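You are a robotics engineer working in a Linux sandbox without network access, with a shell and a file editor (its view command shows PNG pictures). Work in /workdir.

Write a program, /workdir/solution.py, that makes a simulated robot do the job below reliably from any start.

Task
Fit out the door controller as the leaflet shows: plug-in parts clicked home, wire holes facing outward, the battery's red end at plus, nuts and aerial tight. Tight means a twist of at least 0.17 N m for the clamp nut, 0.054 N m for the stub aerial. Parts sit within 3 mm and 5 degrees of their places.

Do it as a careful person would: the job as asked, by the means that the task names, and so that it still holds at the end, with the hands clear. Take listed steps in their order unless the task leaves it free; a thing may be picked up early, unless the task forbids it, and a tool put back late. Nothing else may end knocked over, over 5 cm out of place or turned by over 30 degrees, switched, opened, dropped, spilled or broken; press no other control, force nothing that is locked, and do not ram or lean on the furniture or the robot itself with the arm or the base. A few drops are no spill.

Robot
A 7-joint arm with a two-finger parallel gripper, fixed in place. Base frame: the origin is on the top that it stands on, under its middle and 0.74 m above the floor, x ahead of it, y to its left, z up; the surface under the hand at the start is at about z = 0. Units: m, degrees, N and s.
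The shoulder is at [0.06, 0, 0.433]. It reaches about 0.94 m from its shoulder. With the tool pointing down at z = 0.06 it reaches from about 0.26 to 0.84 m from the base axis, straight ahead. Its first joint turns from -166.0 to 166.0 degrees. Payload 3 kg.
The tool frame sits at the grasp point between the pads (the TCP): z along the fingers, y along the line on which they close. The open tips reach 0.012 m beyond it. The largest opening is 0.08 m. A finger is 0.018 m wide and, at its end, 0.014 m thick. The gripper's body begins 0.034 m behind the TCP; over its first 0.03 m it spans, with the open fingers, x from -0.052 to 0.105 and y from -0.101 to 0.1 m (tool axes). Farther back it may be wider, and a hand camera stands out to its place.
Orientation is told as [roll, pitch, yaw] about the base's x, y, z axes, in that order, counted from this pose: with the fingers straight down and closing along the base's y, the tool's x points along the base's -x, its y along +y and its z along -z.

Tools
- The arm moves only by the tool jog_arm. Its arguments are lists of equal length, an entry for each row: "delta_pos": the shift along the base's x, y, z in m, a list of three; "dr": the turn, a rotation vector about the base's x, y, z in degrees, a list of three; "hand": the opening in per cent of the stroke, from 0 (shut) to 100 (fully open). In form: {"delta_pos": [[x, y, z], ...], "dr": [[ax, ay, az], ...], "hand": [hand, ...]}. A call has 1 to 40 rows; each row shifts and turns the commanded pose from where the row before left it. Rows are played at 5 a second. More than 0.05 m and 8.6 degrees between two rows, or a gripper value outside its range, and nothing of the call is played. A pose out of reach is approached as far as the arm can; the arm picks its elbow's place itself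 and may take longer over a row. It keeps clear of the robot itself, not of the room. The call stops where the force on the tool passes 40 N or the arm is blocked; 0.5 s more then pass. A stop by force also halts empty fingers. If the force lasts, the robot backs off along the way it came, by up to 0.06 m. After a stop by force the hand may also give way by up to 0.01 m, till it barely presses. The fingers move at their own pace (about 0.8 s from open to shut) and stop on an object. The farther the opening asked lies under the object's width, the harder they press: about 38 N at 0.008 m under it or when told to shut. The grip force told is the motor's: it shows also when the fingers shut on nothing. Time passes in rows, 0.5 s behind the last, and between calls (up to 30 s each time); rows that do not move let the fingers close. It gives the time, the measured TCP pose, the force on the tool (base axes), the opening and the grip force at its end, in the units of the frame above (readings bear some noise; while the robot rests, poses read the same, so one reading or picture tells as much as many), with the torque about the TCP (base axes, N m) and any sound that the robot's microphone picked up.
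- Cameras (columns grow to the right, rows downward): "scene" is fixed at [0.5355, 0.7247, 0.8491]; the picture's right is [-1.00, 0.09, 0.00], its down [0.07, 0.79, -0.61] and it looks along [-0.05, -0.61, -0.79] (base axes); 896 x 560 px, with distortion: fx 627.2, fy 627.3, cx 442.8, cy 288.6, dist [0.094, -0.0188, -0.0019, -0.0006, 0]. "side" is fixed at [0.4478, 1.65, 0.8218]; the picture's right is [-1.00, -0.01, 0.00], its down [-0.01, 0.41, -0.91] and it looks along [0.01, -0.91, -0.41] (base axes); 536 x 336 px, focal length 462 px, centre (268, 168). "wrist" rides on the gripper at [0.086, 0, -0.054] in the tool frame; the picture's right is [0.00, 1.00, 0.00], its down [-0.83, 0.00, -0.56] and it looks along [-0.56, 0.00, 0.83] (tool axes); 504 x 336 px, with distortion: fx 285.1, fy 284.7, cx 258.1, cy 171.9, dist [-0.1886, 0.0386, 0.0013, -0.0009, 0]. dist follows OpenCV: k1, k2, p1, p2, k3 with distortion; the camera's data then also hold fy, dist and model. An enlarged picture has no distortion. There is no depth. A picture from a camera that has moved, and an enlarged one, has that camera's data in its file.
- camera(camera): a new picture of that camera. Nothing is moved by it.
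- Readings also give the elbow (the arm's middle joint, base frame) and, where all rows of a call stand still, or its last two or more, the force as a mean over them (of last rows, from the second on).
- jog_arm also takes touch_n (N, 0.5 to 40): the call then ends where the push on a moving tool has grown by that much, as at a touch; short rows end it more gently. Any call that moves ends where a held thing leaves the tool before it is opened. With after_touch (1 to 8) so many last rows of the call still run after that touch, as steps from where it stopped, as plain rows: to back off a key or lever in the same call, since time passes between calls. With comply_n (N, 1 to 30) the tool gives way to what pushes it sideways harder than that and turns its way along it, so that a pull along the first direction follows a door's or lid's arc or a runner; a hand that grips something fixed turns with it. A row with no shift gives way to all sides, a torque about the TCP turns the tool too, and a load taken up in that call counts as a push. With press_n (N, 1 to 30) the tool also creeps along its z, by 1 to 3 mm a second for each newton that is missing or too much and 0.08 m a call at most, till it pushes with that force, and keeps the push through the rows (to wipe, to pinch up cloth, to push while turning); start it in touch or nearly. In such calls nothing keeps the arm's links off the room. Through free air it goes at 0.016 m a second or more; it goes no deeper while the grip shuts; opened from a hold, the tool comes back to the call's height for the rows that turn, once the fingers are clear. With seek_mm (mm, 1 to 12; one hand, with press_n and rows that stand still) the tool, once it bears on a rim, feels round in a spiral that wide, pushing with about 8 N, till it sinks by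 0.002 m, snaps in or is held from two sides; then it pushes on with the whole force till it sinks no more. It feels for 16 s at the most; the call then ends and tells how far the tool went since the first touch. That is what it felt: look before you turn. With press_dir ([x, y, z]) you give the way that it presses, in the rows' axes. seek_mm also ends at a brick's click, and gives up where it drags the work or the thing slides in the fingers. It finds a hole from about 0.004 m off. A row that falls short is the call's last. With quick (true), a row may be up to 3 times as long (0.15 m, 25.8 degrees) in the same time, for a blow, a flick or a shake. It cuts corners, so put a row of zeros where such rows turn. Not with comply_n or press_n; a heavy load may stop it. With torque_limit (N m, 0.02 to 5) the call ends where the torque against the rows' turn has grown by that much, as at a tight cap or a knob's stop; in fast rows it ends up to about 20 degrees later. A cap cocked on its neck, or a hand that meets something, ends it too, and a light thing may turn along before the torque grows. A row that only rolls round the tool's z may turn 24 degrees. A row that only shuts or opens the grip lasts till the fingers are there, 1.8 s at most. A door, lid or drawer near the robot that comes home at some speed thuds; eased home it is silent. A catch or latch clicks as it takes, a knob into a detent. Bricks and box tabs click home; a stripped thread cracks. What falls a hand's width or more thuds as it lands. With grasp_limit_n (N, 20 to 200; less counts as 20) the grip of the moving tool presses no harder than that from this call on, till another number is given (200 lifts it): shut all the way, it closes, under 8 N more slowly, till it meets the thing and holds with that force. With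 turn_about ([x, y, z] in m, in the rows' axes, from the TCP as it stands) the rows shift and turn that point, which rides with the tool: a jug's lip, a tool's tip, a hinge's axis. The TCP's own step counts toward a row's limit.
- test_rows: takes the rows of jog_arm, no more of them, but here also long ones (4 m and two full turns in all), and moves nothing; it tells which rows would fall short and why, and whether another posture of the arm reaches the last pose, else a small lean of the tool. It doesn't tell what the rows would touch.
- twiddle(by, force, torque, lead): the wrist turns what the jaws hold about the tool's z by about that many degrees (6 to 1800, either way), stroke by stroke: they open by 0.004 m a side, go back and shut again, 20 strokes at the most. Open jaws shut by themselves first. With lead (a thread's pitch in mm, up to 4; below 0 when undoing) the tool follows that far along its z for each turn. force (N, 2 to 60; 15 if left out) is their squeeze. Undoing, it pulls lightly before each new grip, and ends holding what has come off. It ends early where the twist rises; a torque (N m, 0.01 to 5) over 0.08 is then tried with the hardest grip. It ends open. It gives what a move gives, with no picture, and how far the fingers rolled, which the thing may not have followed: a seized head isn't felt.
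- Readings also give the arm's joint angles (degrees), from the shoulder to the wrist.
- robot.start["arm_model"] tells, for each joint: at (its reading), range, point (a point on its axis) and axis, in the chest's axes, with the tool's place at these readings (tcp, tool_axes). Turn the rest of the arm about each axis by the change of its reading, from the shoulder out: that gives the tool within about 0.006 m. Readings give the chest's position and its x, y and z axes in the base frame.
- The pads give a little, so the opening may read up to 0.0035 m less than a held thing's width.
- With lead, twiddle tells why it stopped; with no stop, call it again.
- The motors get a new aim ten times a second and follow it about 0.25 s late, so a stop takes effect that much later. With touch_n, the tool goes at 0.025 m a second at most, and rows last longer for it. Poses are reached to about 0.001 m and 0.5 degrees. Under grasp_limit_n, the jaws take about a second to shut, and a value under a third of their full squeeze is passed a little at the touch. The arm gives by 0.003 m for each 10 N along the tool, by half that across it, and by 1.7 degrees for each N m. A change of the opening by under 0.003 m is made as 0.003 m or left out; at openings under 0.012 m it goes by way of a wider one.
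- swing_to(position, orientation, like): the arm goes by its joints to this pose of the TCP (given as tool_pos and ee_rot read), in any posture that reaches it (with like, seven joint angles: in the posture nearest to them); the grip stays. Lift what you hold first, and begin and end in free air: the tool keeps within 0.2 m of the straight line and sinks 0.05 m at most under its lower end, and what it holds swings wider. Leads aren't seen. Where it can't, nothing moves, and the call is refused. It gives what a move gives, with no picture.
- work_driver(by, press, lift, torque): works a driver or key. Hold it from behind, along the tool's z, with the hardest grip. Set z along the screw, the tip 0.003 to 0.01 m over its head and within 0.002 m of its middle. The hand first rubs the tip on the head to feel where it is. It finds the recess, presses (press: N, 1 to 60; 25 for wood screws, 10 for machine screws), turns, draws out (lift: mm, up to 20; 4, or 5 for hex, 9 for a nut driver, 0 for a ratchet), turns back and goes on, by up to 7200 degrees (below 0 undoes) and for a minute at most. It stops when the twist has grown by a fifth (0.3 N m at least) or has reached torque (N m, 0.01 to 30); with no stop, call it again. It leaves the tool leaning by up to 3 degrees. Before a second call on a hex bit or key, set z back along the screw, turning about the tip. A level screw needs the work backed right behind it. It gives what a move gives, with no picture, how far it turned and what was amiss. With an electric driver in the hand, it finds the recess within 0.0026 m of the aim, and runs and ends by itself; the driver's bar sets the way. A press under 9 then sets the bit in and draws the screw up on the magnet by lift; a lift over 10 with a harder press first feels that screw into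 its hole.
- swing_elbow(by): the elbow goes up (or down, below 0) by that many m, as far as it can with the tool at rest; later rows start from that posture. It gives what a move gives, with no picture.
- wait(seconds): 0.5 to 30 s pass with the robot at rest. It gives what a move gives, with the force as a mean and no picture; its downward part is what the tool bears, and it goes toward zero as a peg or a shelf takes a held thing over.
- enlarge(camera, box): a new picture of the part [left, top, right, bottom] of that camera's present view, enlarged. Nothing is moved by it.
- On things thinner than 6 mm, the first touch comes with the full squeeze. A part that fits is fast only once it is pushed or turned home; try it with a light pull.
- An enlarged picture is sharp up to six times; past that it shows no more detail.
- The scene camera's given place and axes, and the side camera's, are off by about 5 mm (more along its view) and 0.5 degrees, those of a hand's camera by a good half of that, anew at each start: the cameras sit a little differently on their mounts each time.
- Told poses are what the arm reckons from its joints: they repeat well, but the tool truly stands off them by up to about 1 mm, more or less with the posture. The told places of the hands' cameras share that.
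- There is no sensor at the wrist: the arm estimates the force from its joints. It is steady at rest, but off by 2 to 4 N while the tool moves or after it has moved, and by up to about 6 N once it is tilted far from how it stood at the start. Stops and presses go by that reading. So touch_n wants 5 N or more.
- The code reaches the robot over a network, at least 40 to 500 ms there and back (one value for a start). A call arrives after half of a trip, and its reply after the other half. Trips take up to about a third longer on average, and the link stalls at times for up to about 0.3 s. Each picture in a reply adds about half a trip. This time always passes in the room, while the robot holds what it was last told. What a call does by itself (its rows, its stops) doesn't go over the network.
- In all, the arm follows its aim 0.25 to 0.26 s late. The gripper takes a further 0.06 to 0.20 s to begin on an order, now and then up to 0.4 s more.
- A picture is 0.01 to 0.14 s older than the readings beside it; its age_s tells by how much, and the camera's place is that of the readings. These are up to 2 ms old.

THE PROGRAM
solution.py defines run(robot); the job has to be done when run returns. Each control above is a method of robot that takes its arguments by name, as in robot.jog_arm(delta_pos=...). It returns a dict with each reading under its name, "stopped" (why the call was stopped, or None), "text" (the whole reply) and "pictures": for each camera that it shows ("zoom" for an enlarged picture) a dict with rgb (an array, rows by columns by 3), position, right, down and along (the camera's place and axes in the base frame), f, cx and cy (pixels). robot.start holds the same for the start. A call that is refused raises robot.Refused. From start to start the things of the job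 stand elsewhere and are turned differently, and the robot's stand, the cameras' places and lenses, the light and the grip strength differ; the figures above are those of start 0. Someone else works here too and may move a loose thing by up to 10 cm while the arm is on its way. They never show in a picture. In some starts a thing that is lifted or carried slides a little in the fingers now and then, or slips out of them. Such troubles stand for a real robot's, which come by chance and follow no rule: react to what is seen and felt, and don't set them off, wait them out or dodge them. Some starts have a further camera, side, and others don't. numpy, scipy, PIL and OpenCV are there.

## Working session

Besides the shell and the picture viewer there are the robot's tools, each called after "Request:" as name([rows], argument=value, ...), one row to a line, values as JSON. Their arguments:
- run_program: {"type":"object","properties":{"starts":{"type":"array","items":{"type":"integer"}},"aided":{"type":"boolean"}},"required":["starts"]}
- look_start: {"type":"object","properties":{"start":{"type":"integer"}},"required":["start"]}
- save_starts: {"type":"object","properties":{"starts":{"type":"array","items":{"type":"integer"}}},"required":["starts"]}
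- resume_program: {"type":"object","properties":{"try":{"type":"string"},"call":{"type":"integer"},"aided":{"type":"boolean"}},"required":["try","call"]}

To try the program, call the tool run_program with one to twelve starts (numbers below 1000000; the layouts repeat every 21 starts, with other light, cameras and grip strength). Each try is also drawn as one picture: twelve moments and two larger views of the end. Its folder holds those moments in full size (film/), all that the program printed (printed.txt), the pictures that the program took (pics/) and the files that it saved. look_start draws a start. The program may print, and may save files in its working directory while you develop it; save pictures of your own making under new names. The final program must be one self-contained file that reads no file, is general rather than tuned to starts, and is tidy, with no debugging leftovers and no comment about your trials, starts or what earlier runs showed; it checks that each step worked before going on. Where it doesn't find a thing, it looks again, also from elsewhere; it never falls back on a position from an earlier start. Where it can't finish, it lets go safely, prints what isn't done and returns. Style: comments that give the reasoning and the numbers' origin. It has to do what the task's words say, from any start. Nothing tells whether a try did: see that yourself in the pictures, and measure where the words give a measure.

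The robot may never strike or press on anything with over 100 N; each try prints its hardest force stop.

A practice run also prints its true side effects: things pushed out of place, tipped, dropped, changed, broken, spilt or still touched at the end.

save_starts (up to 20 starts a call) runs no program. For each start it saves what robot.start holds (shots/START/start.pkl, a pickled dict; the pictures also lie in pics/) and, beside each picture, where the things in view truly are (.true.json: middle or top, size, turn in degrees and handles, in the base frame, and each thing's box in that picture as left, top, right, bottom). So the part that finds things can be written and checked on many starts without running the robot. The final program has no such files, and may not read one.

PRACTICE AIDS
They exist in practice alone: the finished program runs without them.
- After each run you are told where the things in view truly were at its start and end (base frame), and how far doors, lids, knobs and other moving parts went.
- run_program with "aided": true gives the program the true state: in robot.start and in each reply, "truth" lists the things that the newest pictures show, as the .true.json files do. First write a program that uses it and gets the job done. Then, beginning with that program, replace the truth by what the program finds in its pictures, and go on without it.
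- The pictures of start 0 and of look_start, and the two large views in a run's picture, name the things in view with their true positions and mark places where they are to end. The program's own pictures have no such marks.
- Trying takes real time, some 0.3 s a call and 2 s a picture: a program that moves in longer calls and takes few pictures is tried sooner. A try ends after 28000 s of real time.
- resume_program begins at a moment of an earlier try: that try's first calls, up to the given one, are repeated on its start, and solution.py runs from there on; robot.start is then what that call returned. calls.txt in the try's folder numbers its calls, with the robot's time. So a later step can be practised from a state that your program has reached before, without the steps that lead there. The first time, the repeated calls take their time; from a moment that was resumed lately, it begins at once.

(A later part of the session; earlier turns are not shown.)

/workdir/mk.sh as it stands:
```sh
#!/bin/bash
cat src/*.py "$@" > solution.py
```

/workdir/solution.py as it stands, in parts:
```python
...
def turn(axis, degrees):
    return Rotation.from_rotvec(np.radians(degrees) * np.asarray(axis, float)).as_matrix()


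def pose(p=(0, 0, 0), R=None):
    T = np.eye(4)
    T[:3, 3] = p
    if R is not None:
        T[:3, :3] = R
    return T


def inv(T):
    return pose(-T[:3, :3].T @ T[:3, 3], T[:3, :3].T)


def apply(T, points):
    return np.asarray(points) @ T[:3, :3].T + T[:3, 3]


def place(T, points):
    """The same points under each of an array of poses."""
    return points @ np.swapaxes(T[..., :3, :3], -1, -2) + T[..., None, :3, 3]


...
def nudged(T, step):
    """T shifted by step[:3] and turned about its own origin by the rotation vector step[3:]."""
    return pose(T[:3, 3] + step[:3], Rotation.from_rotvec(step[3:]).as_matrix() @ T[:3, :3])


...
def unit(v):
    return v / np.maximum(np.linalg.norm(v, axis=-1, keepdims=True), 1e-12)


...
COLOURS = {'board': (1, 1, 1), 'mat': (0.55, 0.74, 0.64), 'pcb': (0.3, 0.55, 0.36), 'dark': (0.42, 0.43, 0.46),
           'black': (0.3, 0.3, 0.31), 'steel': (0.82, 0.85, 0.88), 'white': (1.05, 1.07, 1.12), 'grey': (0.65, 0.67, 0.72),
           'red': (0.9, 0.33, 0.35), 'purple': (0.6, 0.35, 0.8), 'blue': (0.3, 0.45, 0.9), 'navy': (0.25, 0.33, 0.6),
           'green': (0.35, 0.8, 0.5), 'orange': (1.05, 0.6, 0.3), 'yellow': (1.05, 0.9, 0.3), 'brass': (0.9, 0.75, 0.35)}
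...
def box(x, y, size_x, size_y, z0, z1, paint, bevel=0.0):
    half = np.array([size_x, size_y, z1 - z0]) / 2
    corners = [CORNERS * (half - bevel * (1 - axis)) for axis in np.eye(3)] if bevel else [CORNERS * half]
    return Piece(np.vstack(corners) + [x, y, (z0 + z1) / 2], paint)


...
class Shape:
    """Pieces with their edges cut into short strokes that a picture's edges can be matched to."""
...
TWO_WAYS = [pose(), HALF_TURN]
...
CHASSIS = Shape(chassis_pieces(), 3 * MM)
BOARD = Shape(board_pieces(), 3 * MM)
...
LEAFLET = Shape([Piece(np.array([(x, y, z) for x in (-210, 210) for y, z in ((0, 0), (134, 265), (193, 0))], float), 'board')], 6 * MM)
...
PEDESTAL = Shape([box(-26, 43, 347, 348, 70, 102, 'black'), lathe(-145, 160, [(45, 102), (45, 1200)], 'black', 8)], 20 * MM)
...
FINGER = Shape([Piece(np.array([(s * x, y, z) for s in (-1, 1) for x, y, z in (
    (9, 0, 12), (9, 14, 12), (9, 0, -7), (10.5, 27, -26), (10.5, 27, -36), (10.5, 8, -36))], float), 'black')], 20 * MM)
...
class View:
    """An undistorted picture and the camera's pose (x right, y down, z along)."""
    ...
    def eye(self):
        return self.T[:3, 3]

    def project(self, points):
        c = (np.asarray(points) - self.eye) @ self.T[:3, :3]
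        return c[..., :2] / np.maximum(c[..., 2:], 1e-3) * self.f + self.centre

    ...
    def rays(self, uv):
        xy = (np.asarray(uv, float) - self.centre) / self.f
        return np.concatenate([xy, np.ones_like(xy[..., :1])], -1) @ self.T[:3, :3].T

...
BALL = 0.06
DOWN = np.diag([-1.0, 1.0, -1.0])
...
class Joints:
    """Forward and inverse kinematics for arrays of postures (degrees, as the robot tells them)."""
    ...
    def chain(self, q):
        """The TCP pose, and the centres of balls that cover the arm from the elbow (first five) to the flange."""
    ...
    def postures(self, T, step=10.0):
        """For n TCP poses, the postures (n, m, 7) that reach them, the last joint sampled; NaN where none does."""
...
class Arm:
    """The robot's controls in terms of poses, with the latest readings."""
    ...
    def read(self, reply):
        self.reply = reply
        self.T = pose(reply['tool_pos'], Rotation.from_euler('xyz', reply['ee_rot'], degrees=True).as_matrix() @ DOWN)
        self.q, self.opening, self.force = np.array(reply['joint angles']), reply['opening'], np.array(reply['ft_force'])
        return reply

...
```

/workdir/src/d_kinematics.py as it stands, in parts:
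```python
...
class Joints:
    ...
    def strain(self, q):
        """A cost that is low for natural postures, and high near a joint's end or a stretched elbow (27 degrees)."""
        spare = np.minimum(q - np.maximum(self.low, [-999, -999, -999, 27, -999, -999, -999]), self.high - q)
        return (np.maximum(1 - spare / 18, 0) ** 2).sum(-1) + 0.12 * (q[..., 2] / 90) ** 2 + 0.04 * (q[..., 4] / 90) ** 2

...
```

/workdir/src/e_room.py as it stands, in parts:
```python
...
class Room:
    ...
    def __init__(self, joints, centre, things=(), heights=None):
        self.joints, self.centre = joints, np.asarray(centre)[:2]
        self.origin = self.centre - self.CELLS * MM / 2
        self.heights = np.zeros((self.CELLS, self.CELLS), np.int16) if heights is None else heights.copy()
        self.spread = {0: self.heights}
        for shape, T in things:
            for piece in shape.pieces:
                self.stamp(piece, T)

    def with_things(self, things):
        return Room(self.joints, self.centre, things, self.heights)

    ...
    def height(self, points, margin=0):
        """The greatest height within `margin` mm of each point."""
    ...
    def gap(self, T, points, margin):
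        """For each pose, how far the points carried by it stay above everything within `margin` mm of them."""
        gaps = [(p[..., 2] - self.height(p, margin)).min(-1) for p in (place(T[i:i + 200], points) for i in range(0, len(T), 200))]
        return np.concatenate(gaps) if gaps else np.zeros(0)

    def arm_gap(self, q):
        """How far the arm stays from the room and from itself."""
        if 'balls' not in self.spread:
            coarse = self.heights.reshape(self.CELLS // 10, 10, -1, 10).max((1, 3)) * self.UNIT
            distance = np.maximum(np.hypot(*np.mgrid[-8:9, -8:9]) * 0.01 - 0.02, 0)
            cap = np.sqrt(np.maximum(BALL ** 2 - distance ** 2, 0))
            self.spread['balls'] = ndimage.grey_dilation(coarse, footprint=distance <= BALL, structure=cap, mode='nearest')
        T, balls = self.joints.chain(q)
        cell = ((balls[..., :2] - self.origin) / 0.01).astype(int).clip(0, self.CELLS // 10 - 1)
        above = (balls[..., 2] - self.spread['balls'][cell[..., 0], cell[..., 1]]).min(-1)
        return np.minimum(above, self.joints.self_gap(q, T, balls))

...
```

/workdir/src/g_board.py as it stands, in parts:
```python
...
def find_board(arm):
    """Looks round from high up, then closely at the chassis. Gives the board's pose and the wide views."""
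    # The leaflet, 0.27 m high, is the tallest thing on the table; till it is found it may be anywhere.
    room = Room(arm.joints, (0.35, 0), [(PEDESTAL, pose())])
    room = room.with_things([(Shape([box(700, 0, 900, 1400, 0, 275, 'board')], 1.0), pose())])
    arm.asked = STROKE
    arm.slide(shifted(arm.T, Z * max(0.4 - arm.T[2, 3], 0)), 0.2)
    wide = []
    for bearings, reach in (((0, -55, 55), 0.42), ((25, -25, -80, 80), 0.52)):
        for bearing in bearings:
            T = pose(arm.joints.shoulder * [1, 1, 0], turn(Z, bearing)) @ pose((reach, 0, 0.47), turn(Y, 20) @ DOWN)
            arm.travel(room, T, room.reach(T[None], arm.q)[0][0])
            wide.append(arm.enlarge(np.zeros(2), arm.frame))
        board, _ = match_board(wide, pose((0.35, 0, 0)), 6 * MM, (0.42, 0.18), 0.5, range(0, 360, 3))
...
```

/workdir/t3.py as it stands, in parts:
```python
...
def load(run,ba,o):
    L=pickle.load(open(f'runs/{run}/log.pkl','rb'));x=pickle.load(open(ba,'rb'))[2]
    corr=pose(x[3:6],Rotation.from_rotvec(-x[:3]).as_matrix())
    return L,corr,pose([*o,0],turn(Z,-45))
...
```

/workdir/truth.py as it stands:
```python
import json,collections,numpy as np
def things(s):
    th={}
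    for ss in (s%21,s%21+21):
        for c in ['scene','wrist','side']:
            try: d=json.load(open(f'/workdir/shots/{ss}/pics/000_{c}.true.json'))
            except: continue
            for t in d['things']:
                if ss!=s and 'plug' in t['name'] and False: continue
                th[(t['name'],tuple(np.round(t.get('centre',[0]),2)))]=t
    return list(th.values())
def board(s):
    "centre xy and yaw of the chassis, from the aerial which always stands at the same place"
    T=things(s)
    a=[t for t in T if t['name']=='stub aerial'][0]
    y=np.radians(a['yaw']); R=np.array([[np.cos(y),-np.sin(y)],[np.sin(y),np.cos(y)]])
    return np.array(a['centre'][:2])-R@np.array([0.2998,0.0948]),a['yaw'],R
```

Request:
run_program(starts=[0,2,5], aided=true)

```text
start 0: the program crashed; ended at 27 s after 17 calls; force stops 0; side effects: none; picture: runs/008_start0/film.png
truly, at the start (base frame, m): standby battery middle [0.283, -0.078, 0.036], turned -135.0 degrees; battery clamp middle [0.186, 0.16, 0.005], turned 2.0 degrees; orange terminal plug middle [0.669, 0.226, 0.016], turned -78.0 degrees; green terminal plug middle [0.69, 0.351, 0.016], turned -113.0 degrees; blue terminal plug middle [0.765, 0.323, 0.012], turned 133.0 degrees; grey terminal plug middle [0.627, 0.291, 0.016], turned -68.0 degrees; lock relay middle [0.797, 0.263, 0.019], turned -110.0 degrees; lock relay middle [0.798, 0.122, 0.011], turned 14.0 degrees; purple plug-in fuse middle [0.484, 0.356, 0.003], turned -9.0 degrees; red plug-in fuse middle [0.551, 0.323, 0.007], turned -24.0 degrees; speech card middle [0.65, 0.114, 0.024], turned -135.0 degrees; radio module middle [0.231, -0.163, 0.018], turned 27.0 degrees; clamp nut middle [0.277, -0.185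, 0.016], turned -47.0 degrees; clamp nut middle [0.249, -0.245, 0.016], turned 133.0 degrees; stub aerial middle [0.304, -0.233, 0.041], turned -135.0 degrees; controller chassis middle [0.449, 0.046, 0.046], turned -135.0 degrees
truly, at the end (base frame, m): standby battery middle [0.283, -0.078, 0.036], turned -135.0 degrees; battery clamp middle [0.186, 0.16, 0.005], turned 2.0 degrees; orange terminal plug middle [0.669, 0.226, 0.016], turned -78.0 degrees; green terminal plug middle [0.69, 0.351, 0.016], turned -113.0 degrees; blue terminal plug middle [0.765, 0.323, 0.012], turned 133.0 degrees; grey terminal plug middle [0.627, 0.291, 0.016], turned -68.0 degrees; lock relay middle [0.797, 0.263, 0.019], turned -110.0 degrees; lock relay middle [0.798, 0.122, 0.011], turned 14.0 degrees; purple plug-in fuse middle [0.484, 0.356, 0.003], turned -9.0 degrees; red plug-in fuse middle [0.551, 0.323, 0.007], turned -24.0 degrees; speech card middle [0.65, 0.114, 0.024], turned -135.0 degrees; radio module middle [0.231, -0.163, 0.018], turned 27.0 degrees; clamp nut middle [0.277, -0.185, 0.016], turned -47.0 degrees; clamp nut middle [0.249, -0.245, 0.016], turned 133.0 degrees; stub aerial middle [0.304, -0.233, 0.041], turned -135.0 degrees
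Traceback (most recent call last):
  File "solution.py", line 950, in run
    board,views=find_board(arm)
                ~~~~~~~~~~^^^^^
  File "solution.py", line 933, in find_board
    raise Trouble('the chassis is not to be seen')
<run_path>.Trouble: the chassis is not to be seen

start 2: the program crashed; ended at 29 s after 17 calls; force stops 0; side effects: none; picture: runs/008_start2/film.png
truly, at the start (base frame, m): standby battery middle [0.145, -0.255, 0.036], turned -180.0 degrees; battery clamp middle [-0.029, -0.437, 0.013], turned 120.0 degrees; orange terminal plug middle [0.61, -0.29, 0.02], turned 180.0 degrees; green terminal plug middle [0.758, -0.203, 0.014], turned 78.0 degrees; blue terminal plug middle [0.691, -0.317, 0.016], turned -108.0 degrees; grey terminal plug middle [0.627, -0.249, 0.017], turned -7.0 degrees; lock relay middle [0.736, -0.268, 0.019], turned -36.0 degrees; lock relay middle [0.648, -0.327, 0.019], turned -177.0 degrees; purple plug-in fuse middle [0.545, -0.419, 0.011], turned -114.0 degrees; red plug-in fuse middle [0.839, -0.29, 0.003], turned -11.0 degrees; speech card middle [0.54, -0.379, 0.024], turned -180.0 degrees; radio module middle [0.095, -0.449, 0.015], turned -95.0 degrees; clamp nut middle [0.014, -0.272, 0.016], turned 148.0 degrees; stub aerial middle [0.05, -0.38, 0.041], turned -180.0 degrees; controller chassis middle [0.35, -0.285, 0.046], turned -180.0 degrees; controller kit board middle [0.35, -0.305, 0.009], turned -180.0 degrees
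truly, at the end (base frame, m): standby battery middle [0.145, -0.255, 0.036], turned -180.0 degrees; battery clamp middle [-0.029, -0.437, 0.013], turned 120.0 degrees; orange terminal plug middle [0.61, -0.29, 0.02], turned 180.0 degrees; green terminal plug middle [0.758, -0.203, 0.014], turned 78.0 degrees; blue terminal plug middle [0.691, -0.317, 0.016], turned -108.0 degrees; grey terminal plug middle [0.627, -0.249, 0.017], turned -7.0 degrees; lock relay middle [0.736, -0.268, 0.019], turned -36.0 degrees; lock relay middle [0.648, -0.327, 0.019], turned -177.0 degrees; purple plug-in fuse middle [0.545, -0.419, 0.011], turned -114.0 degrees; red plug-in fuse middle [0.839, -0.29, 0.003], turned -11.0 degrees; speech card middle [0.54, -0.379, 0.024], turned -180.0 degrees; radio module middle [0.095, -0.449, 0.015], turned -95.0 degrees; clamp nut middle [0.014, -0.272, 0.016], turned 148.0 degrees; clamp nut middle [-0.011, -0.33, 0.016], turned 131.0 degrees; stub aerial middle [0.05, -0.38, 0.041], turned -180.0 degrees
Traceback (most recent call last):
  File "solution.py", line 950, in run
    board,views=find_board(arm)
                ~~~~~~~~~~^^^^^
  File "solution.py", line 933, in find_board
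    raise Trouble('the chassis is not to be seen')
<run_path>.Trouble: the chassis is not to be seen

start 5: the program crashed; ended at 31 s after 19 calls; force stops 0; side effects: none; picture: runs/008_start5/film.png
truly, at the start (base frame, m): standby battery middle [0.255, 0.145, 0.036], turned -90.0 degrees; battery clamp middle [0.22, 0.035, 0.013], turned -90.0 degrees; orange terminal plug middle [0.314, 0.611, 0.016], turned -129.0 degrees; green terminal plug middle [0.256, 0.757, 0.013], turned 46.0 degrees; blue terminal plug middle [0.305, 0.655, 0.016], turned -103.0 degrees; grey terminal plug middle [0.191, 0.622, 0.016], turned 101.0 degrees; lock relay middle [0.182, 0.726, 0.019], turned 153.0 degrees; lock relay middle [0.345, 0.719, 0.019], turned 136.0 degrees; purple plug-in fuse middle [0.387, 0.667, 0.011], turned 89.0 degrees; red plug-in fuse middle [0.303, 0.736, 0.011], turned 101.0 degrees; speech card middle [0.379, 0.54, 0.024], turned -90.0 degrees; radio module middle [0.419, 0.126, 0.018], turned -58.0 degrees; clamp nut middle [0.274, 0.068, 0.016], turned 7.0 degrees; clamp nut middle [0.27, -0.012, 0.016], turned -165.0 degrees; stub aerial middle [0.38, 0.05, 0.041], turned -90.0 degrees; controller chassis middle [0.285, 0.35, 0.046], turned -90.0 degrees
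truly, at the end (base frame, m): standby battery middle [0.255, 0.145, 0.036], turned -90.0 degrees; battery clamp middle [0.22, 0.035, 0.013], turned -90.0 degrees; orange terminal plug middle [0.314, 0.611, 0.016], turned -129.0 degrees; green terminal plug middle [0.256, 0.757, 0.013], turned 46.0 degrees; blue terminal plug middle [0.305, 0.655, 0.016], turned -103.0 degrees; grey terminal plug middle [0.191, 0.622, 0.016], turned 101.0 degrees; lock relay middle [0.182, 0.726, 0.019], turned 153.0 degrees; lock relay middle [0.345, 0.719, 0.019], turned 136.0 degrees; purple plug-in fuse middle [0.387, 0.667, 0.011], turned 89.0 degrees; red plug-in fuse middle [0.303, 0.736, 0.011], turned 101.0 degrees; speech card middle [0.379, 0.54, 0.024], turned -90.0 degrees; radio module middle [0.419, 0.126, 0.018], turned -58.0 degrees; clamp nut middle [0.274, 0.068, 0.016], turned 7.0 degrees; clamp nut middle [0.27, -0.012, 0.016], turned -165.0 degrees; stub aerial middle [0.38, 0.05, 0.041], turned -90.0 degrees
Traceback (most recent call last):
  File "solution.py", line 950, in run
    board,views=find_board(arm)
                ~~~~~~~~~~^^^^^
  File "solution.py", line 933, in find_board
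    raise Trouble('the chassis is not to be seen')
<run_path>.Trouble: the chassis is not to be seen
```

```bash
cd /workdir; for d in runs/008*; do echo $d; cut -c1-170 $d/out.txt | awk 'NR<7||/steep|no |end/'; cat $d/printed.txt; done
```

```text
runs/008_start0
Traceback (most recent call last):
  File "solution.py", line 950, in run
    board,views=find_board(arm)
                ~~~~~~~~~~^^^^^
  File "solution.py", line 933, in find_board
    raise Trouble('the chassis is not to be seen')
<run_path>.Trouble: the chassis is not to be seen
runs/008_start2
Traceback (most recent call last):
  File "solution.py", line 950, in run
    board,views=find_board(arm)
                ~~~~~~~~~~^^^^^
  File "solution.py", line 933, in find_board
    raise Trouble('the chassis is not to be seen')
<run_path>.Trouble: the chassis is not to be seen
runs/008_start5
Traceback (most recent call last):
  File "solution.py", line 950, in run
    board,views=find_board(arm)
                ~~~~~~~~~~^^^^^
  File "solution.py", line 933, in find_board
    raise Trouble('the chassis is not to be seen')
<run_path>.Trouble: the chassis is not to be seen
```

```bash
cd /workdir && python3 - <<'E'
s=open('src/e_room.py').read()
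s=s.replace('''        self.spread = {0: self.heights}
''','''        self.spread = {0: self.heights}
        # Until the table has been seen, the hand keeps above this height everywhere.
        self.lid = 0.0
''')
s=s.replace('''        gaps = [(p[..., 2] - self.height(p, margin)).min(-1) for p in (place(T[i:i + 200], points) for i in range(0, len(T), 200))]
''','''        batches = (place(T[i:i + 200], points) for i in range(0, len(T), 200))
        gaps = [(p[..., 2] - np.maximum(self.height(p, margin), self.lid)).min(-1) for p in batches]
''')
s=s.replace("(balls[..., 2] - self.spread['balls'][cell[..., 0], cell[..., 1]]).min(-1)","(balls[..., 2] - np.maximum(self.spread['balls'][cell[..., 0], cell[..., 1]], self.lid + BALL)).min(-1)")
open('src/e_room.py','w').write(s)
s=open('src/g_board.py').read()
s=s.replace('''    room = room.with_things([(Shape([box(700, 0, 900, 1400, 0, 275, 'board')], 1.0), pose())])
''','''    room.lid = 0.27
''')
open('src/g_board.py','w').write(s)
E
cat > fake.py <<'E'
"offline kinematic stand-in for the robot, with a flat-shaded renderer"
from dv import *
from truth import board as tboard, things as tthings
def render(f,c,T,items,size=(504,332),ss=1):
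    W,H=size;v=View(np.zeros((H,W,3),np.uint8),f,c,T);uv=np.stack(np.meshgrid(np.arange(W),np.arange(H)),-1);ray=v.rays(uv).astype(np.float32)
    depth=np.where(ray[...,2]<-1e-3,-v.eye[2]/np.minimum(ray[...,2],-1e-3),50).astype(np.float32);img=np.empty((H,W,3),np.float32);img[:]=COLOURS['mat']
    L=unit(np.array([.3,.2,1.]))
    for sh,U in items:
        for p in sh.pieces:
            P=apply(U,p.corners);z=(P-v.eye)@T[:3,2]
            if z.max()<0.01: continue
            q=v.project(P);a=np.clip(np.floor(q.min(0)),0,size).astype(int);b=np.clip(np.ceil(q.max(0))+1,0,size).astype(int)
            if z.min()<0.01: a,b=(0,0),size
            if b[0]<=a[0] or b[1]<=a[1]: continue
            pl=p.planes@inv(U);r=ray[a[1]:b[1],a[0]:b[0]]@pl[:,:3].T.astype(np.float32)+1e-12;t=-(pl[:,:3]@v.eye+pl[:,3]).astype(np.float32)/r
            ti=np.where(r<0,t,-9);k=ti.argmax(-1);ti=ti.max(-1);to=np.where(r>0,t,99).min(-1);d=depth[a[1]:b[1],a[0]:b[0]];m=(ti<to)&(ti>0)&(ti<d)
            d[m]=ti[m];img[a[1]:b[1],a[0]:b[0]][m]=(0.6+0.42*(pl[:,:3]@L).clip(-.3,1))[k[m],None]*np.array(COLOURS[p.paint])
    return (cv2.GaussianBlur(img,(0,0),.6)*200+np.random.randn(H,W,3)*1.0).clip(0,255).astype(np.uint8)
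class Refused(Exception): pass
class Fake:
    Refused=Refused
    def __init__(s,n,parts=(),leaf=None):
        s.start=pickle.load(open(f'shots/{n}/start.pkl','rb'));s.J=Joints(s.start);s.q=np.array(s.start['joint angles']);s.T=s.J.chain(s.q)[0]
        c,yaw,_=tboard(n);s.B=pose([*c,0],turn(Z,yaw));s.parts=[[k,T.copy()] for k,T in parts];s.open=.08;s.t=0;s.held=None;s.calls=0;s.pics=0;s.hits=[]
        s.fixed=[(BOARD,s.B),(CHASSIS,s.B),(PEDESTAL,pose()),(LEAFLET,s.B@pose([0,.19,0]) if leaf is None else leaf)]
        a=Arm(s);s.mount=a.mount;s.K=a.lens;s.dist=a.distortion
        s.start['truth']=tthings(n)
    def reply(s,dt=0,**k):
        s.t+=dt+.2;s.calls+=1
        if s.held is not None: s.held[0][1]=s.T@s.held[1]
        return dict(dict(stopped=None,text='',time_s=round(s.t,1),tool_pos=s.T[:3,3].tolist(),ee_rot=Rotation.from_matrix(s.T[:3,:3]@DOWN).as_euler('xyz',degrees=True).tolist(),ft_force=[0,0,0],ft_torque=[0,0,0],opening=s.open,finger_force=0,pictures={},**{'joint angles':s.q.tolist()}),**k)
    def ik(s,T,like):
        q=s.J.postures(T[None],1.0)[0];q=q[np.isfinite(q[:,0])]
        return q[((q-like)**2).sum(1).argmin()] if len(q) else None
    def swing_to(s,position,orientation,like):
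        T=pose(position,Rotation.from_euler('xyz',orientation,degrees=True).as_matrix()@DOWN);q=s.ik(T,like)
        if q is None: raise Refused('no ik')
        dt=.9+np.abs(q-s.q).max()/41;s.q,s.T=q,T;return s.reply(dt)
    def wait(s,seconds): return s.reply(seconds,**{'mean force':[0,0,0]})
    def test_rows(s,**k): return s.reply()
    def jog_arm(s,delta_pos,dr,hand,**k):
        assert 1<=len(hand)<=40 and np.linalg.norm(delta_pos,axis=1).max()<=.05 and np.linalg.norm(dr,axis=1).max()<=8.6
        for d,w,h in zip(delta_pos,dr,hand):
            T=nudged(s.T,np.r_[d,np.radians(w)]);q=s.ik(T,s.q)
            if q is None: s.hits.append('short');break
            s.q,s.T=q,T;s.grip(h*.0008)
        return s.reply(.5+.2*len(hand))
    def grip(s,o): s.open=o
    def enlarge(s,camera,box):
        assert 0<=box[0]<box[2]<=504 and 0<=box[1]<box[3]<=336,box
        p=cv2.undistortPoints(np.array([[box[0],box[1]],[box[2],box[3]],[box[0],box[3]],[box[2],box[1]]],float)[:,None],s.K,s.dist)[:,0]
        lo,hi=p.min(0),p.max(0);f=min(504/(hi-lo)[0],332/(hi-lo)[1]);c=np.array([252,166])-f*(lo+hi)/2;C=s.T@s.mount;s.pics+=1
        items=s.fixed+[(k.shape,T) for k,T in s.parts]+[(FINGER,s.T@u@pose(Y*s.open/2)) for u in TWO_WAYS]
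        return s.reply(pictures={'zoom':dict(rgb=render(f,c-.5,C,items),f=f,cx=c[0],cy=c[1],position=C[:3,3],right=C[:3,0],down=C[:3,1],along=C[:3,2])})
E
./mk.sh e4.py; mkdir -p tmp; cat > t9.py <<'E'
from fake import *
import runpy,sys
for n in (0,18):
    r=Fake(n);os.chdir('tmp');runpy.run_path('../solution.py')['run'](r);print(open('out.txt').read()[:1500]);os.chdir('..');print(r.t,r.calls,r.pics)
E
time python3 t9.py
```

```text
chassis 0.5531044088554544
9 9.8 28.2 [[-0.7068  0.7074  0.      0.449 ]
 [-0.7074 -0.7068  0.      0.0459]
 [ 0.      0.      1.     -0.    ]
 [ 0.      0.      0.      1.    ]] [-0.07 -0.17  0.14 -0.03  0.01 -0.02]
10 11.2 31.5 survey -0.36 0.13 [-10.53281096  19.68260393  23.83167179 118.47123853  52.82766323
  28.61107048  50.        ]
11 12.0 33.7 survey -0.36 -0.11 [ -1.60340566  10.87219397  25.75870152 128.20543235  52.48228329
  41.21362081  35.        ]
12 12.8 36.4 survey 0 -0.08 [-30.9455045  -15.30815034  28.02400433 148.03976179  36.56623488
  71.95864605  35.        ]
12 13.6 39.0 survey 0.3 -0.08 [-37.77965736 -15.647566    13.66543078 152.65611633   7.68377909
  82.19203203  35.        ]
12 13.6 39.0 steep 0.33 0.15 no place to look from
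14 15.1 42.0 survey 0.33 0.15 [-47.30804245  12.82782436  53.16327798 144.79583052 -39.33171964
  81.7591778   50.        ]
16 17.1 44.9 look blue terminal plug [1, 0, 1, 0, 1, 1, 0, 0, 0, 0, 0, 0, 0, 0, 0] [-10.08392422  44.59222567  43.59392357 105.92939726 -55.01297833
  41.49107757  65.        ]
17 17.9 48.5 look blue terminal plug [2, 0, 2, 0, 2, 2, 1, 1, 0, 0, 0, 0, 0, 0, 0] [22.3414005  55.0493663   3.51068813 62.424533   12.73095818 63.72209794
 80.        ]
19 19.9 54.1 look blue terminal plug [3, 1, 3, 0, 3, 3, 1, 1, 0, 0, 0, 0, 0, 0, 0] [-11.45298841  57.32170702  41.70537215  74.24157105 -24.83966905
  68.19847259 -10.        ]
19 20.1 57.4 look lock relay [3, 2, 3, 0, 3, 3, 1, 1, 0, 0, 0, 0, 0, 0, 0] [ 37.83037387  62.49119649  -0.75553717
95.1984268148996 109 73
chassis 0.5655100467896798
6 30.8 29.6 [[ 7.000e-04  1.000e+00  0.000e+00  2.852e-01]
 [-1.000e+00  7.000e-04  0.000e+00 -2.502e-01]
 [ 0.000e+00  0.000e+00  1.000e+00  0.000e+00]
 [ 0.000e+00  0.000e+00  0.000e+00  1.000e+00]] [-0.43 -0.28  0.01 -0.04  0.05 -0.04]
7 31.9 31.9 survey -0.36 0.13 [ 93.56012187 -36.39360362 -51.67509526 156.34247188 -45.59397518
  81.45145237  20.        ]
8 32.7 34.4 survey -0.36 -0.11 [ 68.48808859 -49.93062838 -65.4983631  158.50016593 -26.41582213
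  91.64336614   5.        ]
9 33.4 36.8 survey 0 -0.08 [ 57.4990177  -28.96945032 -72.53302456 148.04126772 -41.50912893
  95.64876626  20.        ]
9 34.0 39.4 survey 0.3 -0.08 [ 28.0451387  -48.57447228 -87.09456957 126.60401019 -62.0087961
  85.6489305    5.        ]
9 34.0 39.4 steep 0.33 0.15 no place to look from
10 34.5 42.0 survey 0.33 0.15 [ 25.34598141 -75.63827168 -95.57944667 124.62806054 -57.82884161
  63.25803438  20.        ]
12 37.0 48.4 look lock relay [1, 1, 1, 1, 0, 0, 0, 0, 0, 0, 0, 0, 0, 0, 0] [ 98.05680486 -73.0316141  -91.36486995 157.04420252 -67.57817174
  76.66741979   5.        ]
13 38.1 51.5 look lock relay [2, 2, 2, 2, 0, 1, 1, 1, 0, 0, 0, 0, 0, 0, 0] [128.15579143 -25.79286692 -82.08499588 153.90890564 -33.82925178
  56.47101383  50.        ]
14 38.5 54.8 look lock relay [3, 2, 3, 2, 0, 1, 1, 1, 0, 0, 0, 0, 0, 0, 0] [ 122.8457886   -40.63593335 -112.06822146  139.98126438    0.90556316
   52.45772461   80.        ]
14 38.9 56.9 look blue terminal plug [3, 3, 3, 3, 1, 1, 1, 1, 0, 0, 0, 0, 0, 0, 0
102.76106337721325 117 75
real	0m44.162s
user	0m43.214s
sys	0m0.973s
```

```bash
cd /workdir && python3 - <<'E'
s=open('src/d_kinematics.py').read()
a=s.index("        return (np.maximum(1 - spare / 18");
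s=s[:a]+'''        # An elbow out to the side or far back sweeps through room that the camera has not seen.
        astray = (np.sin(np.radians(q[..., 1])) * np.sin(np.radians(q[..., 2]))) ** 2 + (np.minimum(q[..., 1] + 35, 0) / 45) ** 2
        return (np.maximum(1 - spare / 18, 0) ** 2).sum(-1) + 0.5 * astray + 0.05 * (q[..., 2] / 90) ** 2 + 0.05 * (q[..., 4] / 90) ** 2
'''
open('src/d_kinematics.py','w').write(s)
E
sed -i 's/arm.q)$/arm.q.round())/' e4.py; ./mk.sh e4.py
```

```text
(no output)
```

Request:
run_program(starts=[0,1,2,5,8,12], aided=true)

```text
start 0: the program crashed; ended at 1 s after 1 calls; force stops 0; side effects: none; picture: runs/009_start0/film.png
truly, at the start (base frame, m): standby battery middle [0.283, -0.078, 0.036], turned -135.0 degrees; battery clamp middle [0.186, 0.16, 0.005], turned 2.0 degrees; orange terminal plug middle [0.669, 0.226, 0.016], turned -78.0 degrees; green terminal plug middle [0.69, 0.351, 0.016], turned -113.0 degrees; blue terminal plug middle [0.765, 0.323, 0.012], turned 133.0 degrees; grey terminal plug middle [0.627, 0.291, 0.016], turned -68.0 degrees; lock relay middle [0.797, 0.263, 0.019], turned -110.0 degrees; lock relay middle [0.798, 0.122, 0.011], turned 14.0 degrees; purple plug-in fuse middle [0.484, 0.356, 0.003], turned -9.0 degrees; red plug-in fuse middle [0.551, 0.323, 0.007], turned -24.0 degrees; speech card middle [0.65, 0.114, 0.024], turned -135.0 degrees; radio module middle [0.231, -0.163, 0.018], turned 27.0 degrees; clamp nut middle [0.277, -0.185, 0.016], turned -47.0 degrees; clamp nut middle [0.249, -0.245, 0.016], turned 133.0 degrees; stub aerial middle [0.304, -0.233, 0.041], turned -135.0 degrees; controller chassis middle [0.449, 0.046, 0.046], turned -135.0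 degrees
truly, at the end (base frame, m): standby battery middle [0.283, -0.078, 0.036], turned -135.0 degrees; battery clamp middle [0.186, 0.16, 0.005], turned 2.0 degrees; orange terminal plug middle [0.669, 0.226, 0.016], turned -78.0 degrees; green terminal plug middle [0.69, 0.351, 0.016], turned -113.0 degrees; blue terminal plug middle [0.765, 0.323, 0.012], turned 133.0 degrees; grey terminal plug middle [0.627, 0.291, 0.016], turned -68.0 degrees; lock relay middle [0.797, 0.263, 0.019], turned -110.0 degrees; lock relay middle [0.798, 0.122, 0.011], turned 14.0 degrees; purple plug-in fuse middle [0.484, 0.356, 0.003], turned -9.0 degrees; red plug-in fuse middle [0.551, 0.323, 0.007], turned -24.0 degrees; speech card middle [0.65, 0.114, 0.024], turned -135.0 degrees; radio module middle [0.231, -0.163, 0.018], turned 27.0 degrees; clamp nut middle [0.277, -0.185, 0.016], turned -47.0 degrees; clamp nut middle [0.249, -0.245, 0.016], turned 133.0 degrees; stub aerial middle [0.304, -0.233, 0.041], turned -135.0 degrees; controller chassis middle [0.449, 0.046, 0.046], turned -135.0 degrees
Traceback (most recent call last):
  File "solution.py", line 926, in run
    board,views=find_board(arm)
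                ~~~~~~~~~~^^^^^
  File "solution.py", line 887, in find_board
    arm.travel(room, T, room.reach(T[None], arm.q)[0][0])
                        ~~~~~~~~~~^^^^^^^^^^^^^^^^
  File "solution.py", line 591, in reach
    q = self.joints.postures(T, step)
        ^^^^^^^^^^^^^^^^^^^^
AttributeError: 'Joints' object has no attribute 'postures'

start 1: the program crashed; ended at 1 s after 1 calls; force stops 0; side effects: none; picture: runs/009_start1/film.png
truly, at the start (base frame, m): standby battery middle [0.573, -0.212, 0.036], turned -45.0 degrees; battery clamp middle [0.8, -0.225, 0.013], turned -59.0 degrees; orange terminal plug middle [0.269, 0.141, 0.02], turned -45.0 degrees; green terminal plug middle [0.144, 0.314, 0.008], turned -77.0 degrees; blue terminal plug middle [0.224, 0.224, 0.016], turned -46.0 degrees; grey terminal plug middle [0.189, 0.085, 0.016], turned -97.0 degrees; lock relay middle [0.36, 0.233, 0.019], turned 125.0 degrees; lock relay middle [0.407, 0.197, 0.019], turned 48.0 degrees; purple plug-in fuse middle [0.172, 0.243, 0.012], turned -102.0 degrees; red plug-in fuse middle [0.297, 0.178, 0.011], turned 93.0 degrees; speech card middle [0.381, 0.155, 0.024], turned -45.0 degrees; radio module middle [0.734, -0.263, 0.018], turned 110.0 degrees; clamp nut middle [0.673, -0.232, 0.016], turned -73.0 degrees; clamp nut middle [0.708, -0.332, 0.016], turned 83.0 degrees; stub aerial middle [0.728, -0.191, 0.041], turned -45.0 degrees; controller chassis middle [0.449, -0.046, 0.046], turned -45.0 degrees
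truly, at the end (base frame, m): standby battery middle [0.573, -0.212, 0.036], turned -45.0 degrees; battery clamp middle [0.8, -0.225, 0.013], turned -59.0 degrees; orange terminal plug middle [0.269, 0.141, 0.02], turned -45.0 degrees; green terminal plug middle [0.144, 0.314, 0.008], turned -77.0 degrees; blue terminal plug middle [0.224, 0.224, 0.016], turned -46.0 degrees; grey terminal plug middle [0.189, 0.085, 0.016], turned -97.0 degrees; lock relay middle [0.36, 0.233, 0.019], turned 125.0 degrees; lock relay middle [0.407, 0.197, 0.019], turned 48.0 degrees; purple plug-in fuse middle [0.172, 0.243, 0.012], turned -102.0 degrees; red plug-in fuse middle [0.297, 0.178, 0.011], turned 93.0 degrees; speech card middle [0.381, 0.155, 0.024], turned -45.0 degrees; radio module middle [0.734, -0.263, 0.018], turned 110.0 degrees; clamp nut middle [0.673, -0.232, 0.016], turned -73.0 degrees; clamp nut middle [0.708, -0.332, 0.016], turned 83.0 degrees; stub aerial middle [0.728, -0.191, 0.041], turned -45.0 degrees; controller chassis middle [0.449, -0.046, 0.046], turned -45.0 degrees
Traceback (most recent call last):
  File "solution.py", line 926, in run
    board,views=find_board(arm)
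                ~~~~~~~~~~^^^^^
  File "solution.py", line 887, in find_board
    arm.travel(room, T, room.reach(T[None], arm.q)[0][0])
                        ~~~~~~~~~~^^^^^^^^^^^^^^^^
  File "solution.py", line 591, in reach
    q = self.joints.postures(T, step)
        ^^^^^^^^^^^^^^^^^^^^
AttributeError: 'Joints' object has no attribute 'postures'

start 2: the program crashed; ended at 2 s after 1 calls; force stops 0; side effects: none; picture: runs/009_start2/film.png
truly, at the start (base frame, m): standby battery middle [0.145, -0.255, 0.036], turned -180.0 degrees; battery clamp middle [-0.029, -0.437, 0.013], turned 120.0 degrees; orange terminal plug middle [0.61, -0.29, 0.02], turned 180.0 degrees; green terminal plug middle [0.758, -0.203, 0.014], turned 78.0 degrees; blue terminal plug middle [0.691, -0.317, 0.016], turned -108.0 degrees; grey terminal plug middle [0.627, -0.249, 0.017], turned -7.0 degrees; lock relay middle [0.736, -0.268, 0.019], turned -36.0 degrees; lock relay middle [0.648, -0.327, 0.019], turned -177.0 degrees; purple plug-in fuse middle [0.545, -0.419, 0.011], turned -114.0 degrees; red plug-in fuse middle [0.839, -0.29, 0.003], turned -11.0 degrees; speech card middle [0.54, -0.379, 0.024], turned -180.0 degrees; radio module middle [0.095, -0.449, 0.015], turned -95.0 degrees; clamp nut middle [0.014, -0.272, 0.016], turned 148.0 degrees; stub aerial middle [0.05, -0.38, 0.041], turned -180.0 degrees; controller chassis middle [0.35, -0.285, 0.046], turned -180.0 degrees; controller kit board middle [0.35, -0.305, 0.009], turned -180.0 degrees
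truly, at the end (base frame, m): standby battery middle [0.145, -0.255, 0.036], turned -180.0 degrees; battery clamp middle [-0.029, -0.437, 0.013], turned 120.0 degrees; orange terminal plug middle [0.61, -0.29, 0.02], turned 180.0 degrees; green terminal plug middle [0.758, -0.203, 0.014], turned 78.0 degrees; blue terminal plug middle [0.691, -0.317, 0.016], turned -108.0 degrees; grey terminal plug middle [0.627, -0.249, 0.017], turned -7.0 degrees; lock relay middle [0.736, -0.268, 0.019], turned -36.0 degrees; lock relay middle [0.648, -0.327, 0.019], turned -177.0 degrees; purple plug-in fuse middle [0.545, -0.419, 0.011], turned -114.0 degrees; red plug-in fuse middle [0.839, -0.29, 0.003], turned -11.0 degrees; speech card middle [0.54, -0.379, 0.024], turned -180.0 degrees; radio module middle [0.095, -0.449, 0.015], turned -95.0 degrees; clamp nut middle [0.014, -0.272, 0.016], turned 148.0 degrees; clamp nut middle [-0.011, -0.33, 0.016], turned 131.0 degrees; stub aerial middle [0.05, -0.38, 0.041], turned -180.0 degrees
Traceback (most recent call last):
  File "solution.py", line 926, in run
    board,views=find_board(arm)
                ~~~~~~~~~~^^^^^
  File "solution.py", line 887, in find_board
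    arm.travel(room, T, room.reach(T[None], arm.q)[0][0])
                        ~~~~~~~~~~^^^^^^^^^^^^^^^^
  File "solution.py", line 591, in reach
    q = self.joints.postures(T, step)
        ^^^^^^^^^^^^^^^^^^^^
AttributeError: 'Joints' object has no attribute 'postures'

start 5: the program crashed; ended at 2 s after 1 calls; force stops 0; side effects: none; picture: runs/009_start5/film.png
truly, at the start (base frame, m): standby battery middle [0.255, 0.145, 0.036], turned -90.0 degrees; battery clamp middle [0.22, 0.035, 0.013], turned -90.0 degrees; orange terminal plug middle [0.314, 0.611, 0.016], turned -129.0 degrees; green terminal plug middle [0.256, 0.757, 0.013], turned 46.0 degrees; blue terminal plug middle [0.305, 0.655, 0.016], turned -103.0 degrees; grey terminal plug middle [0.191, 0.622, 0.016], turned 101.0 degrees; lock relay middle [0.182, 0.726, 0.019], turned 153.0 degrees; lock relay middle [0.345, 0.719, 0.019], turned 136.0 degrees; purple plug-in fuse middle [0.387, 0.667, 0.011], turned 89.0 degrees; red plug-in fuse middle [0.303, 0.736, 0.011], turned 101.0 degrees; speech card middle [0.379, 0.54, 0.024], turned -90.0 degrees; radio module middle [0.419, 0.126, 0.018], turned -58.0 degrees; clamp nut middle [0.274, 0.068, 0.016], turned 7.0 degrees; clamp nut middle [0.27, -0.012, 0.016], turned -165.0 degrees; stub aerial middle [0.38, 0.05, 0.041], turned -90.0 degrees; controller chassis middle [0.285, 0.35, 0.046], turned -90.0 degrees
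truly, at the end (base frame, m): standby battery middle [0.255, 0.145, 0.036], turned -90.0 degrees; battery clamp middle [0.22, 0.035, 0.013], turned -90.0 degrees; orange terminal plug middle [0.314, 0.611, 0.016], turned -129.0 degrees; green terminal plug middle [0.256, 0.757, 0.013], turned 46.0 degrees; blue terminal plug middle [0.305, 0.655, 0.016], turned -103.0 degrees; grey terminal plug middle [0.191, 0.622, 0.016], turned 101.0 degrees; lock relay middle [0.182, 0.726, 0.019], turned 153.0 degrees; lock relay middle [0.345, 0.719, 0.019], turned 136.0 degrees; purple plug-in fuse middle [0.387, 0.667, 0.011], turned 89.0 degrees; red plug-in fuse middle [0.303, 0.736, 0.011], turned 101.0 degrees; speech card middle [0.379, 0.54, 0.024], turned -90.0 degrees; radio module middle [0.419, 0.126, 0.018], turned -58.0 degrees; clamp nut middle [0.274, 0.068, 0.016], turned 7.0 degrees; clamp nut middle [0.27, -0.012, 0.016], turned -165.0 degrees; stub aerial middle [0.38, 0.05, 0.041], turned -90.0 degrees
Traceback (most recent call last):
  File "solution.py", line 926, in run
    board,views=find_board(arm)
                ~~~~~~~~~~^^^^^
  File "solution.py", line 887, in find_board
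    arm.travel(room, T, room.reach(T[None], arm.q)[0][0])
                        ~~~~~~~~~~^^^^^^^^^^^^^^^^
  File "solution.py", line 591, in reach
    q = self.joints.postures(T, step)
        ^^^^^^^^^^^^^^^^^^^^
AttributeError: 'Joints' object has no attribute 'postures'

start 8: the program crashed; ended at 1 s after 1 calls; force stops 0; side effects: none; picture: runs/009_start8/film.png
truly, at the start (base frame, m): standby battery middle [0.195, -0.205, 0.036], turned 180.0 degrees; battery clamp middle [0.001, -0.305, 0.013], turned -47.0 degrees; orange terminal plug middle [0.7, -0.245, 0.016], turned 176.0 degrees; green terminal plug middle [0.78, -0.175, 0.016], turned 106.0 degrees; blue terminal plug middle [0.809, -0.274, 0.014], turned 70.0 degrees; grey terminal plug middle [0.66, -0.18, 0.02], turned 180.0 degrees; lock relay middle [0.704, -0.168, 0.019], turned 96.0 degrees; lock relay middle [0.556, -0.365, 0.019], turned 73.0 degrees; purple plug-in fuse middle [0.679, -0.333, 0.019], turned 76.0 degrees; red plug-in fuse middle [0.77, -0.134, 0.011], turned -62.0 degrees; speech card middle [0.59, -0.329, 0.024], turned 180.0 degrees; radio module middle [0.254, -0.025, 0.01], turned 137.0 degrees; clamp nut middle [0.11, -0.24, 0.016], turned 180.0 degrees; clamp nut middle [-0.012, -0.191, 0.011], turned -71.0 degrees; stub aerial middle [0.1, -0.33, 0.041], turned 180.0 degrees; controller chassis middle [0.4, -0.235, 0.046], turned 180.0 degrees
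truly, at the end (base frame, m): standby battery middle [0.195, -0.205, 0.036], turned 180.0 degrees; battery clamp middle [0.001, -0.305, 0.013], turned -47.0 degrees; orange terminal plug middle [0.7, -0.245, 0.016], turned 176.0 degrees; green terminal plug middle [0.78, -0.175, 0.016], turned 106.0 degrees; blue terminal plug middle [0.809, -0.274, 0.014], turned 70.0 degrees; grey terminal plug middle [0.66, -0.18, 0.02], turned 180.0 degrees; lock relay middle [0.704, -0.168, 0.019], turned 96.0 degrees; lock relay middle [0.556, -0.365, 0.019], turned 73.0 degrees; purple plug-in fuse middle [0.679, -0.333, 0.019], turned 76.0 degrees; red plug-in fuse middle [0.77, -0.134, 0.011], turned -62.0 degrees; speech card middle [0.59, -0.329, 0.024], turned 180.0 degrees; radio module middle [0.254, -0.025, 0.01], turned 137.0 degrees; clamp nut middle [0.11, -0.24, 0.016], turned 180.0 degrees; clamp nut middle [-0.012, -0.191, 0.011], turned -71.0 degrees; stub aerial middle [0.1, -0.33, 0.041], turned 180.0 degrees; controller chassis middle [0.4, -0.235, 0.046], turned 180.0 degrees
Traceback (most recent call last):
  File "solution.py", line 926, in run
    board,views=find_board(arm)
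                ~~~~~~~~~~^^^^^
  File "solution.py", line 887, in find_board
    arm.travel(room, T, room.reach(T[None], arm.q)[0][0])
                        ~~~~~~~~~~^^^^^^^^^^^^^^^^
  File "solution.py", line 591, in reach
    q = self.joints.postures(T, step)
        ^^^^^^^^^^^^^^^^^^^^
AttributeError: 'Joints' object has no attribute 'postures'

start 12: the program crashed; ended at 1 s after 1 calls; force stops 0; side effects: none; picture: runs/009_start12/film.png
truly, at the start (base frame, m): standby battery middle [0.283, -0.007, 0.036], turned -135.0 degrees; battery clamp middle [0.246, -0.198, 0.013], turned 11.0 degrees; orange terminal plug middle [0.665, 0.332, 0.016], turned -50.0 degrees; green terminal plug middle [0.665, 0.43, 0.018], turned 121.0 degrees; blue terminal plug middle [0.756, 0.368, 0.016], turned -179.0 degrees; grey terminal plug middle [0.594, 0.34, 0.02], turned -135.0 degrees; lock relay middle [0.713, 0.5, 0.011], turned -51.0 degrees; lock relay middle [0.735, 0.172, 0.016], turned 50.0 degrees; purple plug-in fuse middle [0.699, 0.143, 0.007], turned 45.0 degrees; red plug-in fuse middle [0.759, 0.209, 0.011], turned 156.0 degrees; speech card middle [0.65, 0.185, 0.024], turned -135.0 degrees; radio module middle [0.488, -0.044, 0.018], turned -123.0 degrees; clamp nut middle [0.248, -0.092, 0.016], turned -135.0 degrees; clamp nut middle [0.198, -0.27, 0.008], turned 109.0 degrees; stub aerial middle [0.304, -0.163, 0.041], turned -135.0 degrees; controller chassis middle [0.449, 0.117, 0.046], turned -135.0 degrees
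truly, at the end (base frame, m): standby battery middle [0.283, -0.007, 0.036], turned -135.0 degrees; battery clamp middle [0.246, -0.198, 0.013], turned 11.0 degrees; orange terminal plug middle [0.665, 0.332, 0.016], turned -50.0 degrees; green terminal plug middle [0.665, 0.43, 0.018], turned 121.0 degrees; blue terminal plug middle [0.756, 0.368, 0.016], turned -179.0 degrees; grey terminal plug middle [0.594, 0.34, 0.02], turned -135.0 degrees; lock relay middle [0.713, 0.5, 0.011], turned -51.0 degrees; lock relay middle [0.735, 0.172, 0.016], turned 50.0 degrees; purple plug-in fuse middle [0.699, 0.143, 0.007], turned 45.0 degrees; red plug-in fuse middle [0.759, 0.209, 0.011], turned 156.0 degrees; speech card middle [0.65, 0.185, 0.024], turned -135.0 degrees; radio module middle [0.488, -0.044, 0.018], turned -123.0 degrees; clamp nut middle [0.248, -0.092, 0.016], turned -135.0 degrees; clamp nut middle [0.198, -0.27, 0.008], turned 109.0 degrees; stub aerial middle [0.304, -0.163, 0.041], turned -135.0 degrees; controller chassis middle [0.449, 0.117, 0.046], turned -135.0 degrees
Traceback (most recent call last):
  File "solution.py", line 926, in run
    board,views=find_board(arm)
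                ~~~~~~~~~~^^^^^
  File "solution.py", line 887, in find_board
    arm.travel(room, T, room.reach(T[None], arm.q)[0][0])
                        ~~~~~~~~~~^^^^^^^^^^^^^^^^
  File "solution.py", line 591, in reach
    q = self.joints.postures(T, step)
        ^^^^^^^^^^^^^^^^^^^^
AttributeError: 'Joints' object has no attribute 'postures'
```

```bash
cd /workdir; for d in runs/009*; do echo $d $(cat $d/printed.txt | tail -3); cut -c1-150 $d/out.txt | awk 'NR<5||/steep|no |end/' | tr -s ' ' | tr '\n' ' '; echo; stat -c %y $d/log.pkl; done
```

```text
runs/009_start0 q = self.joints.postures(T, step) ^^^^^^^^^^^^^^^^^^^^ AttributeError: 'Joints' object has no attribute 'postures'

runs/009_start1 q = self.joints.postures(T, step) ^^^^^^^^^^^^^^^^^^^^ AttributeError: 'Joints' object has no attribute 'postures'

runs/009_start12 q = self.joints.postures(T, step) ^^^^^^^^^^^^^^^^^^^^ AttributeError: 'Joints' object has no attribute 'postures'

runs/009_start2 q = self.joints.postures(T, step) ^^^^^^^^^^^^^^^^^^^^ AttributeError: 'Joints' object has no attribute 'postures'

runs/009_start5 q = self.joints.postures(T, step) ^^^^^^^^^^^^^^^^^^^^ AttributeError: 'Joints' object has no attribute 'postures'

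runs/009_start8 q = self.joints.postures(T, step) ^^^^^^^^^^^^^^^^^^^^ AttributeError: 'Joints' object has no attribute 'postures'
stat: cannot statx 'runs/009_start0/log.pkl': No such file or directory
stat: cannot statx 'runs/009_start1/log.pkl': No such file or directory
stat: cannot statx 'runs/009_start12/log.pkl': No such file or directory
stat: cannot statx 'runs/009_start2/log.pkl': No such file or directory
stat: cannot statx 'runs/009_start5/log.pkl': No such file or directory
stat: cannot statx 'runs/009_start8/log.pkl': No such file or directory
```

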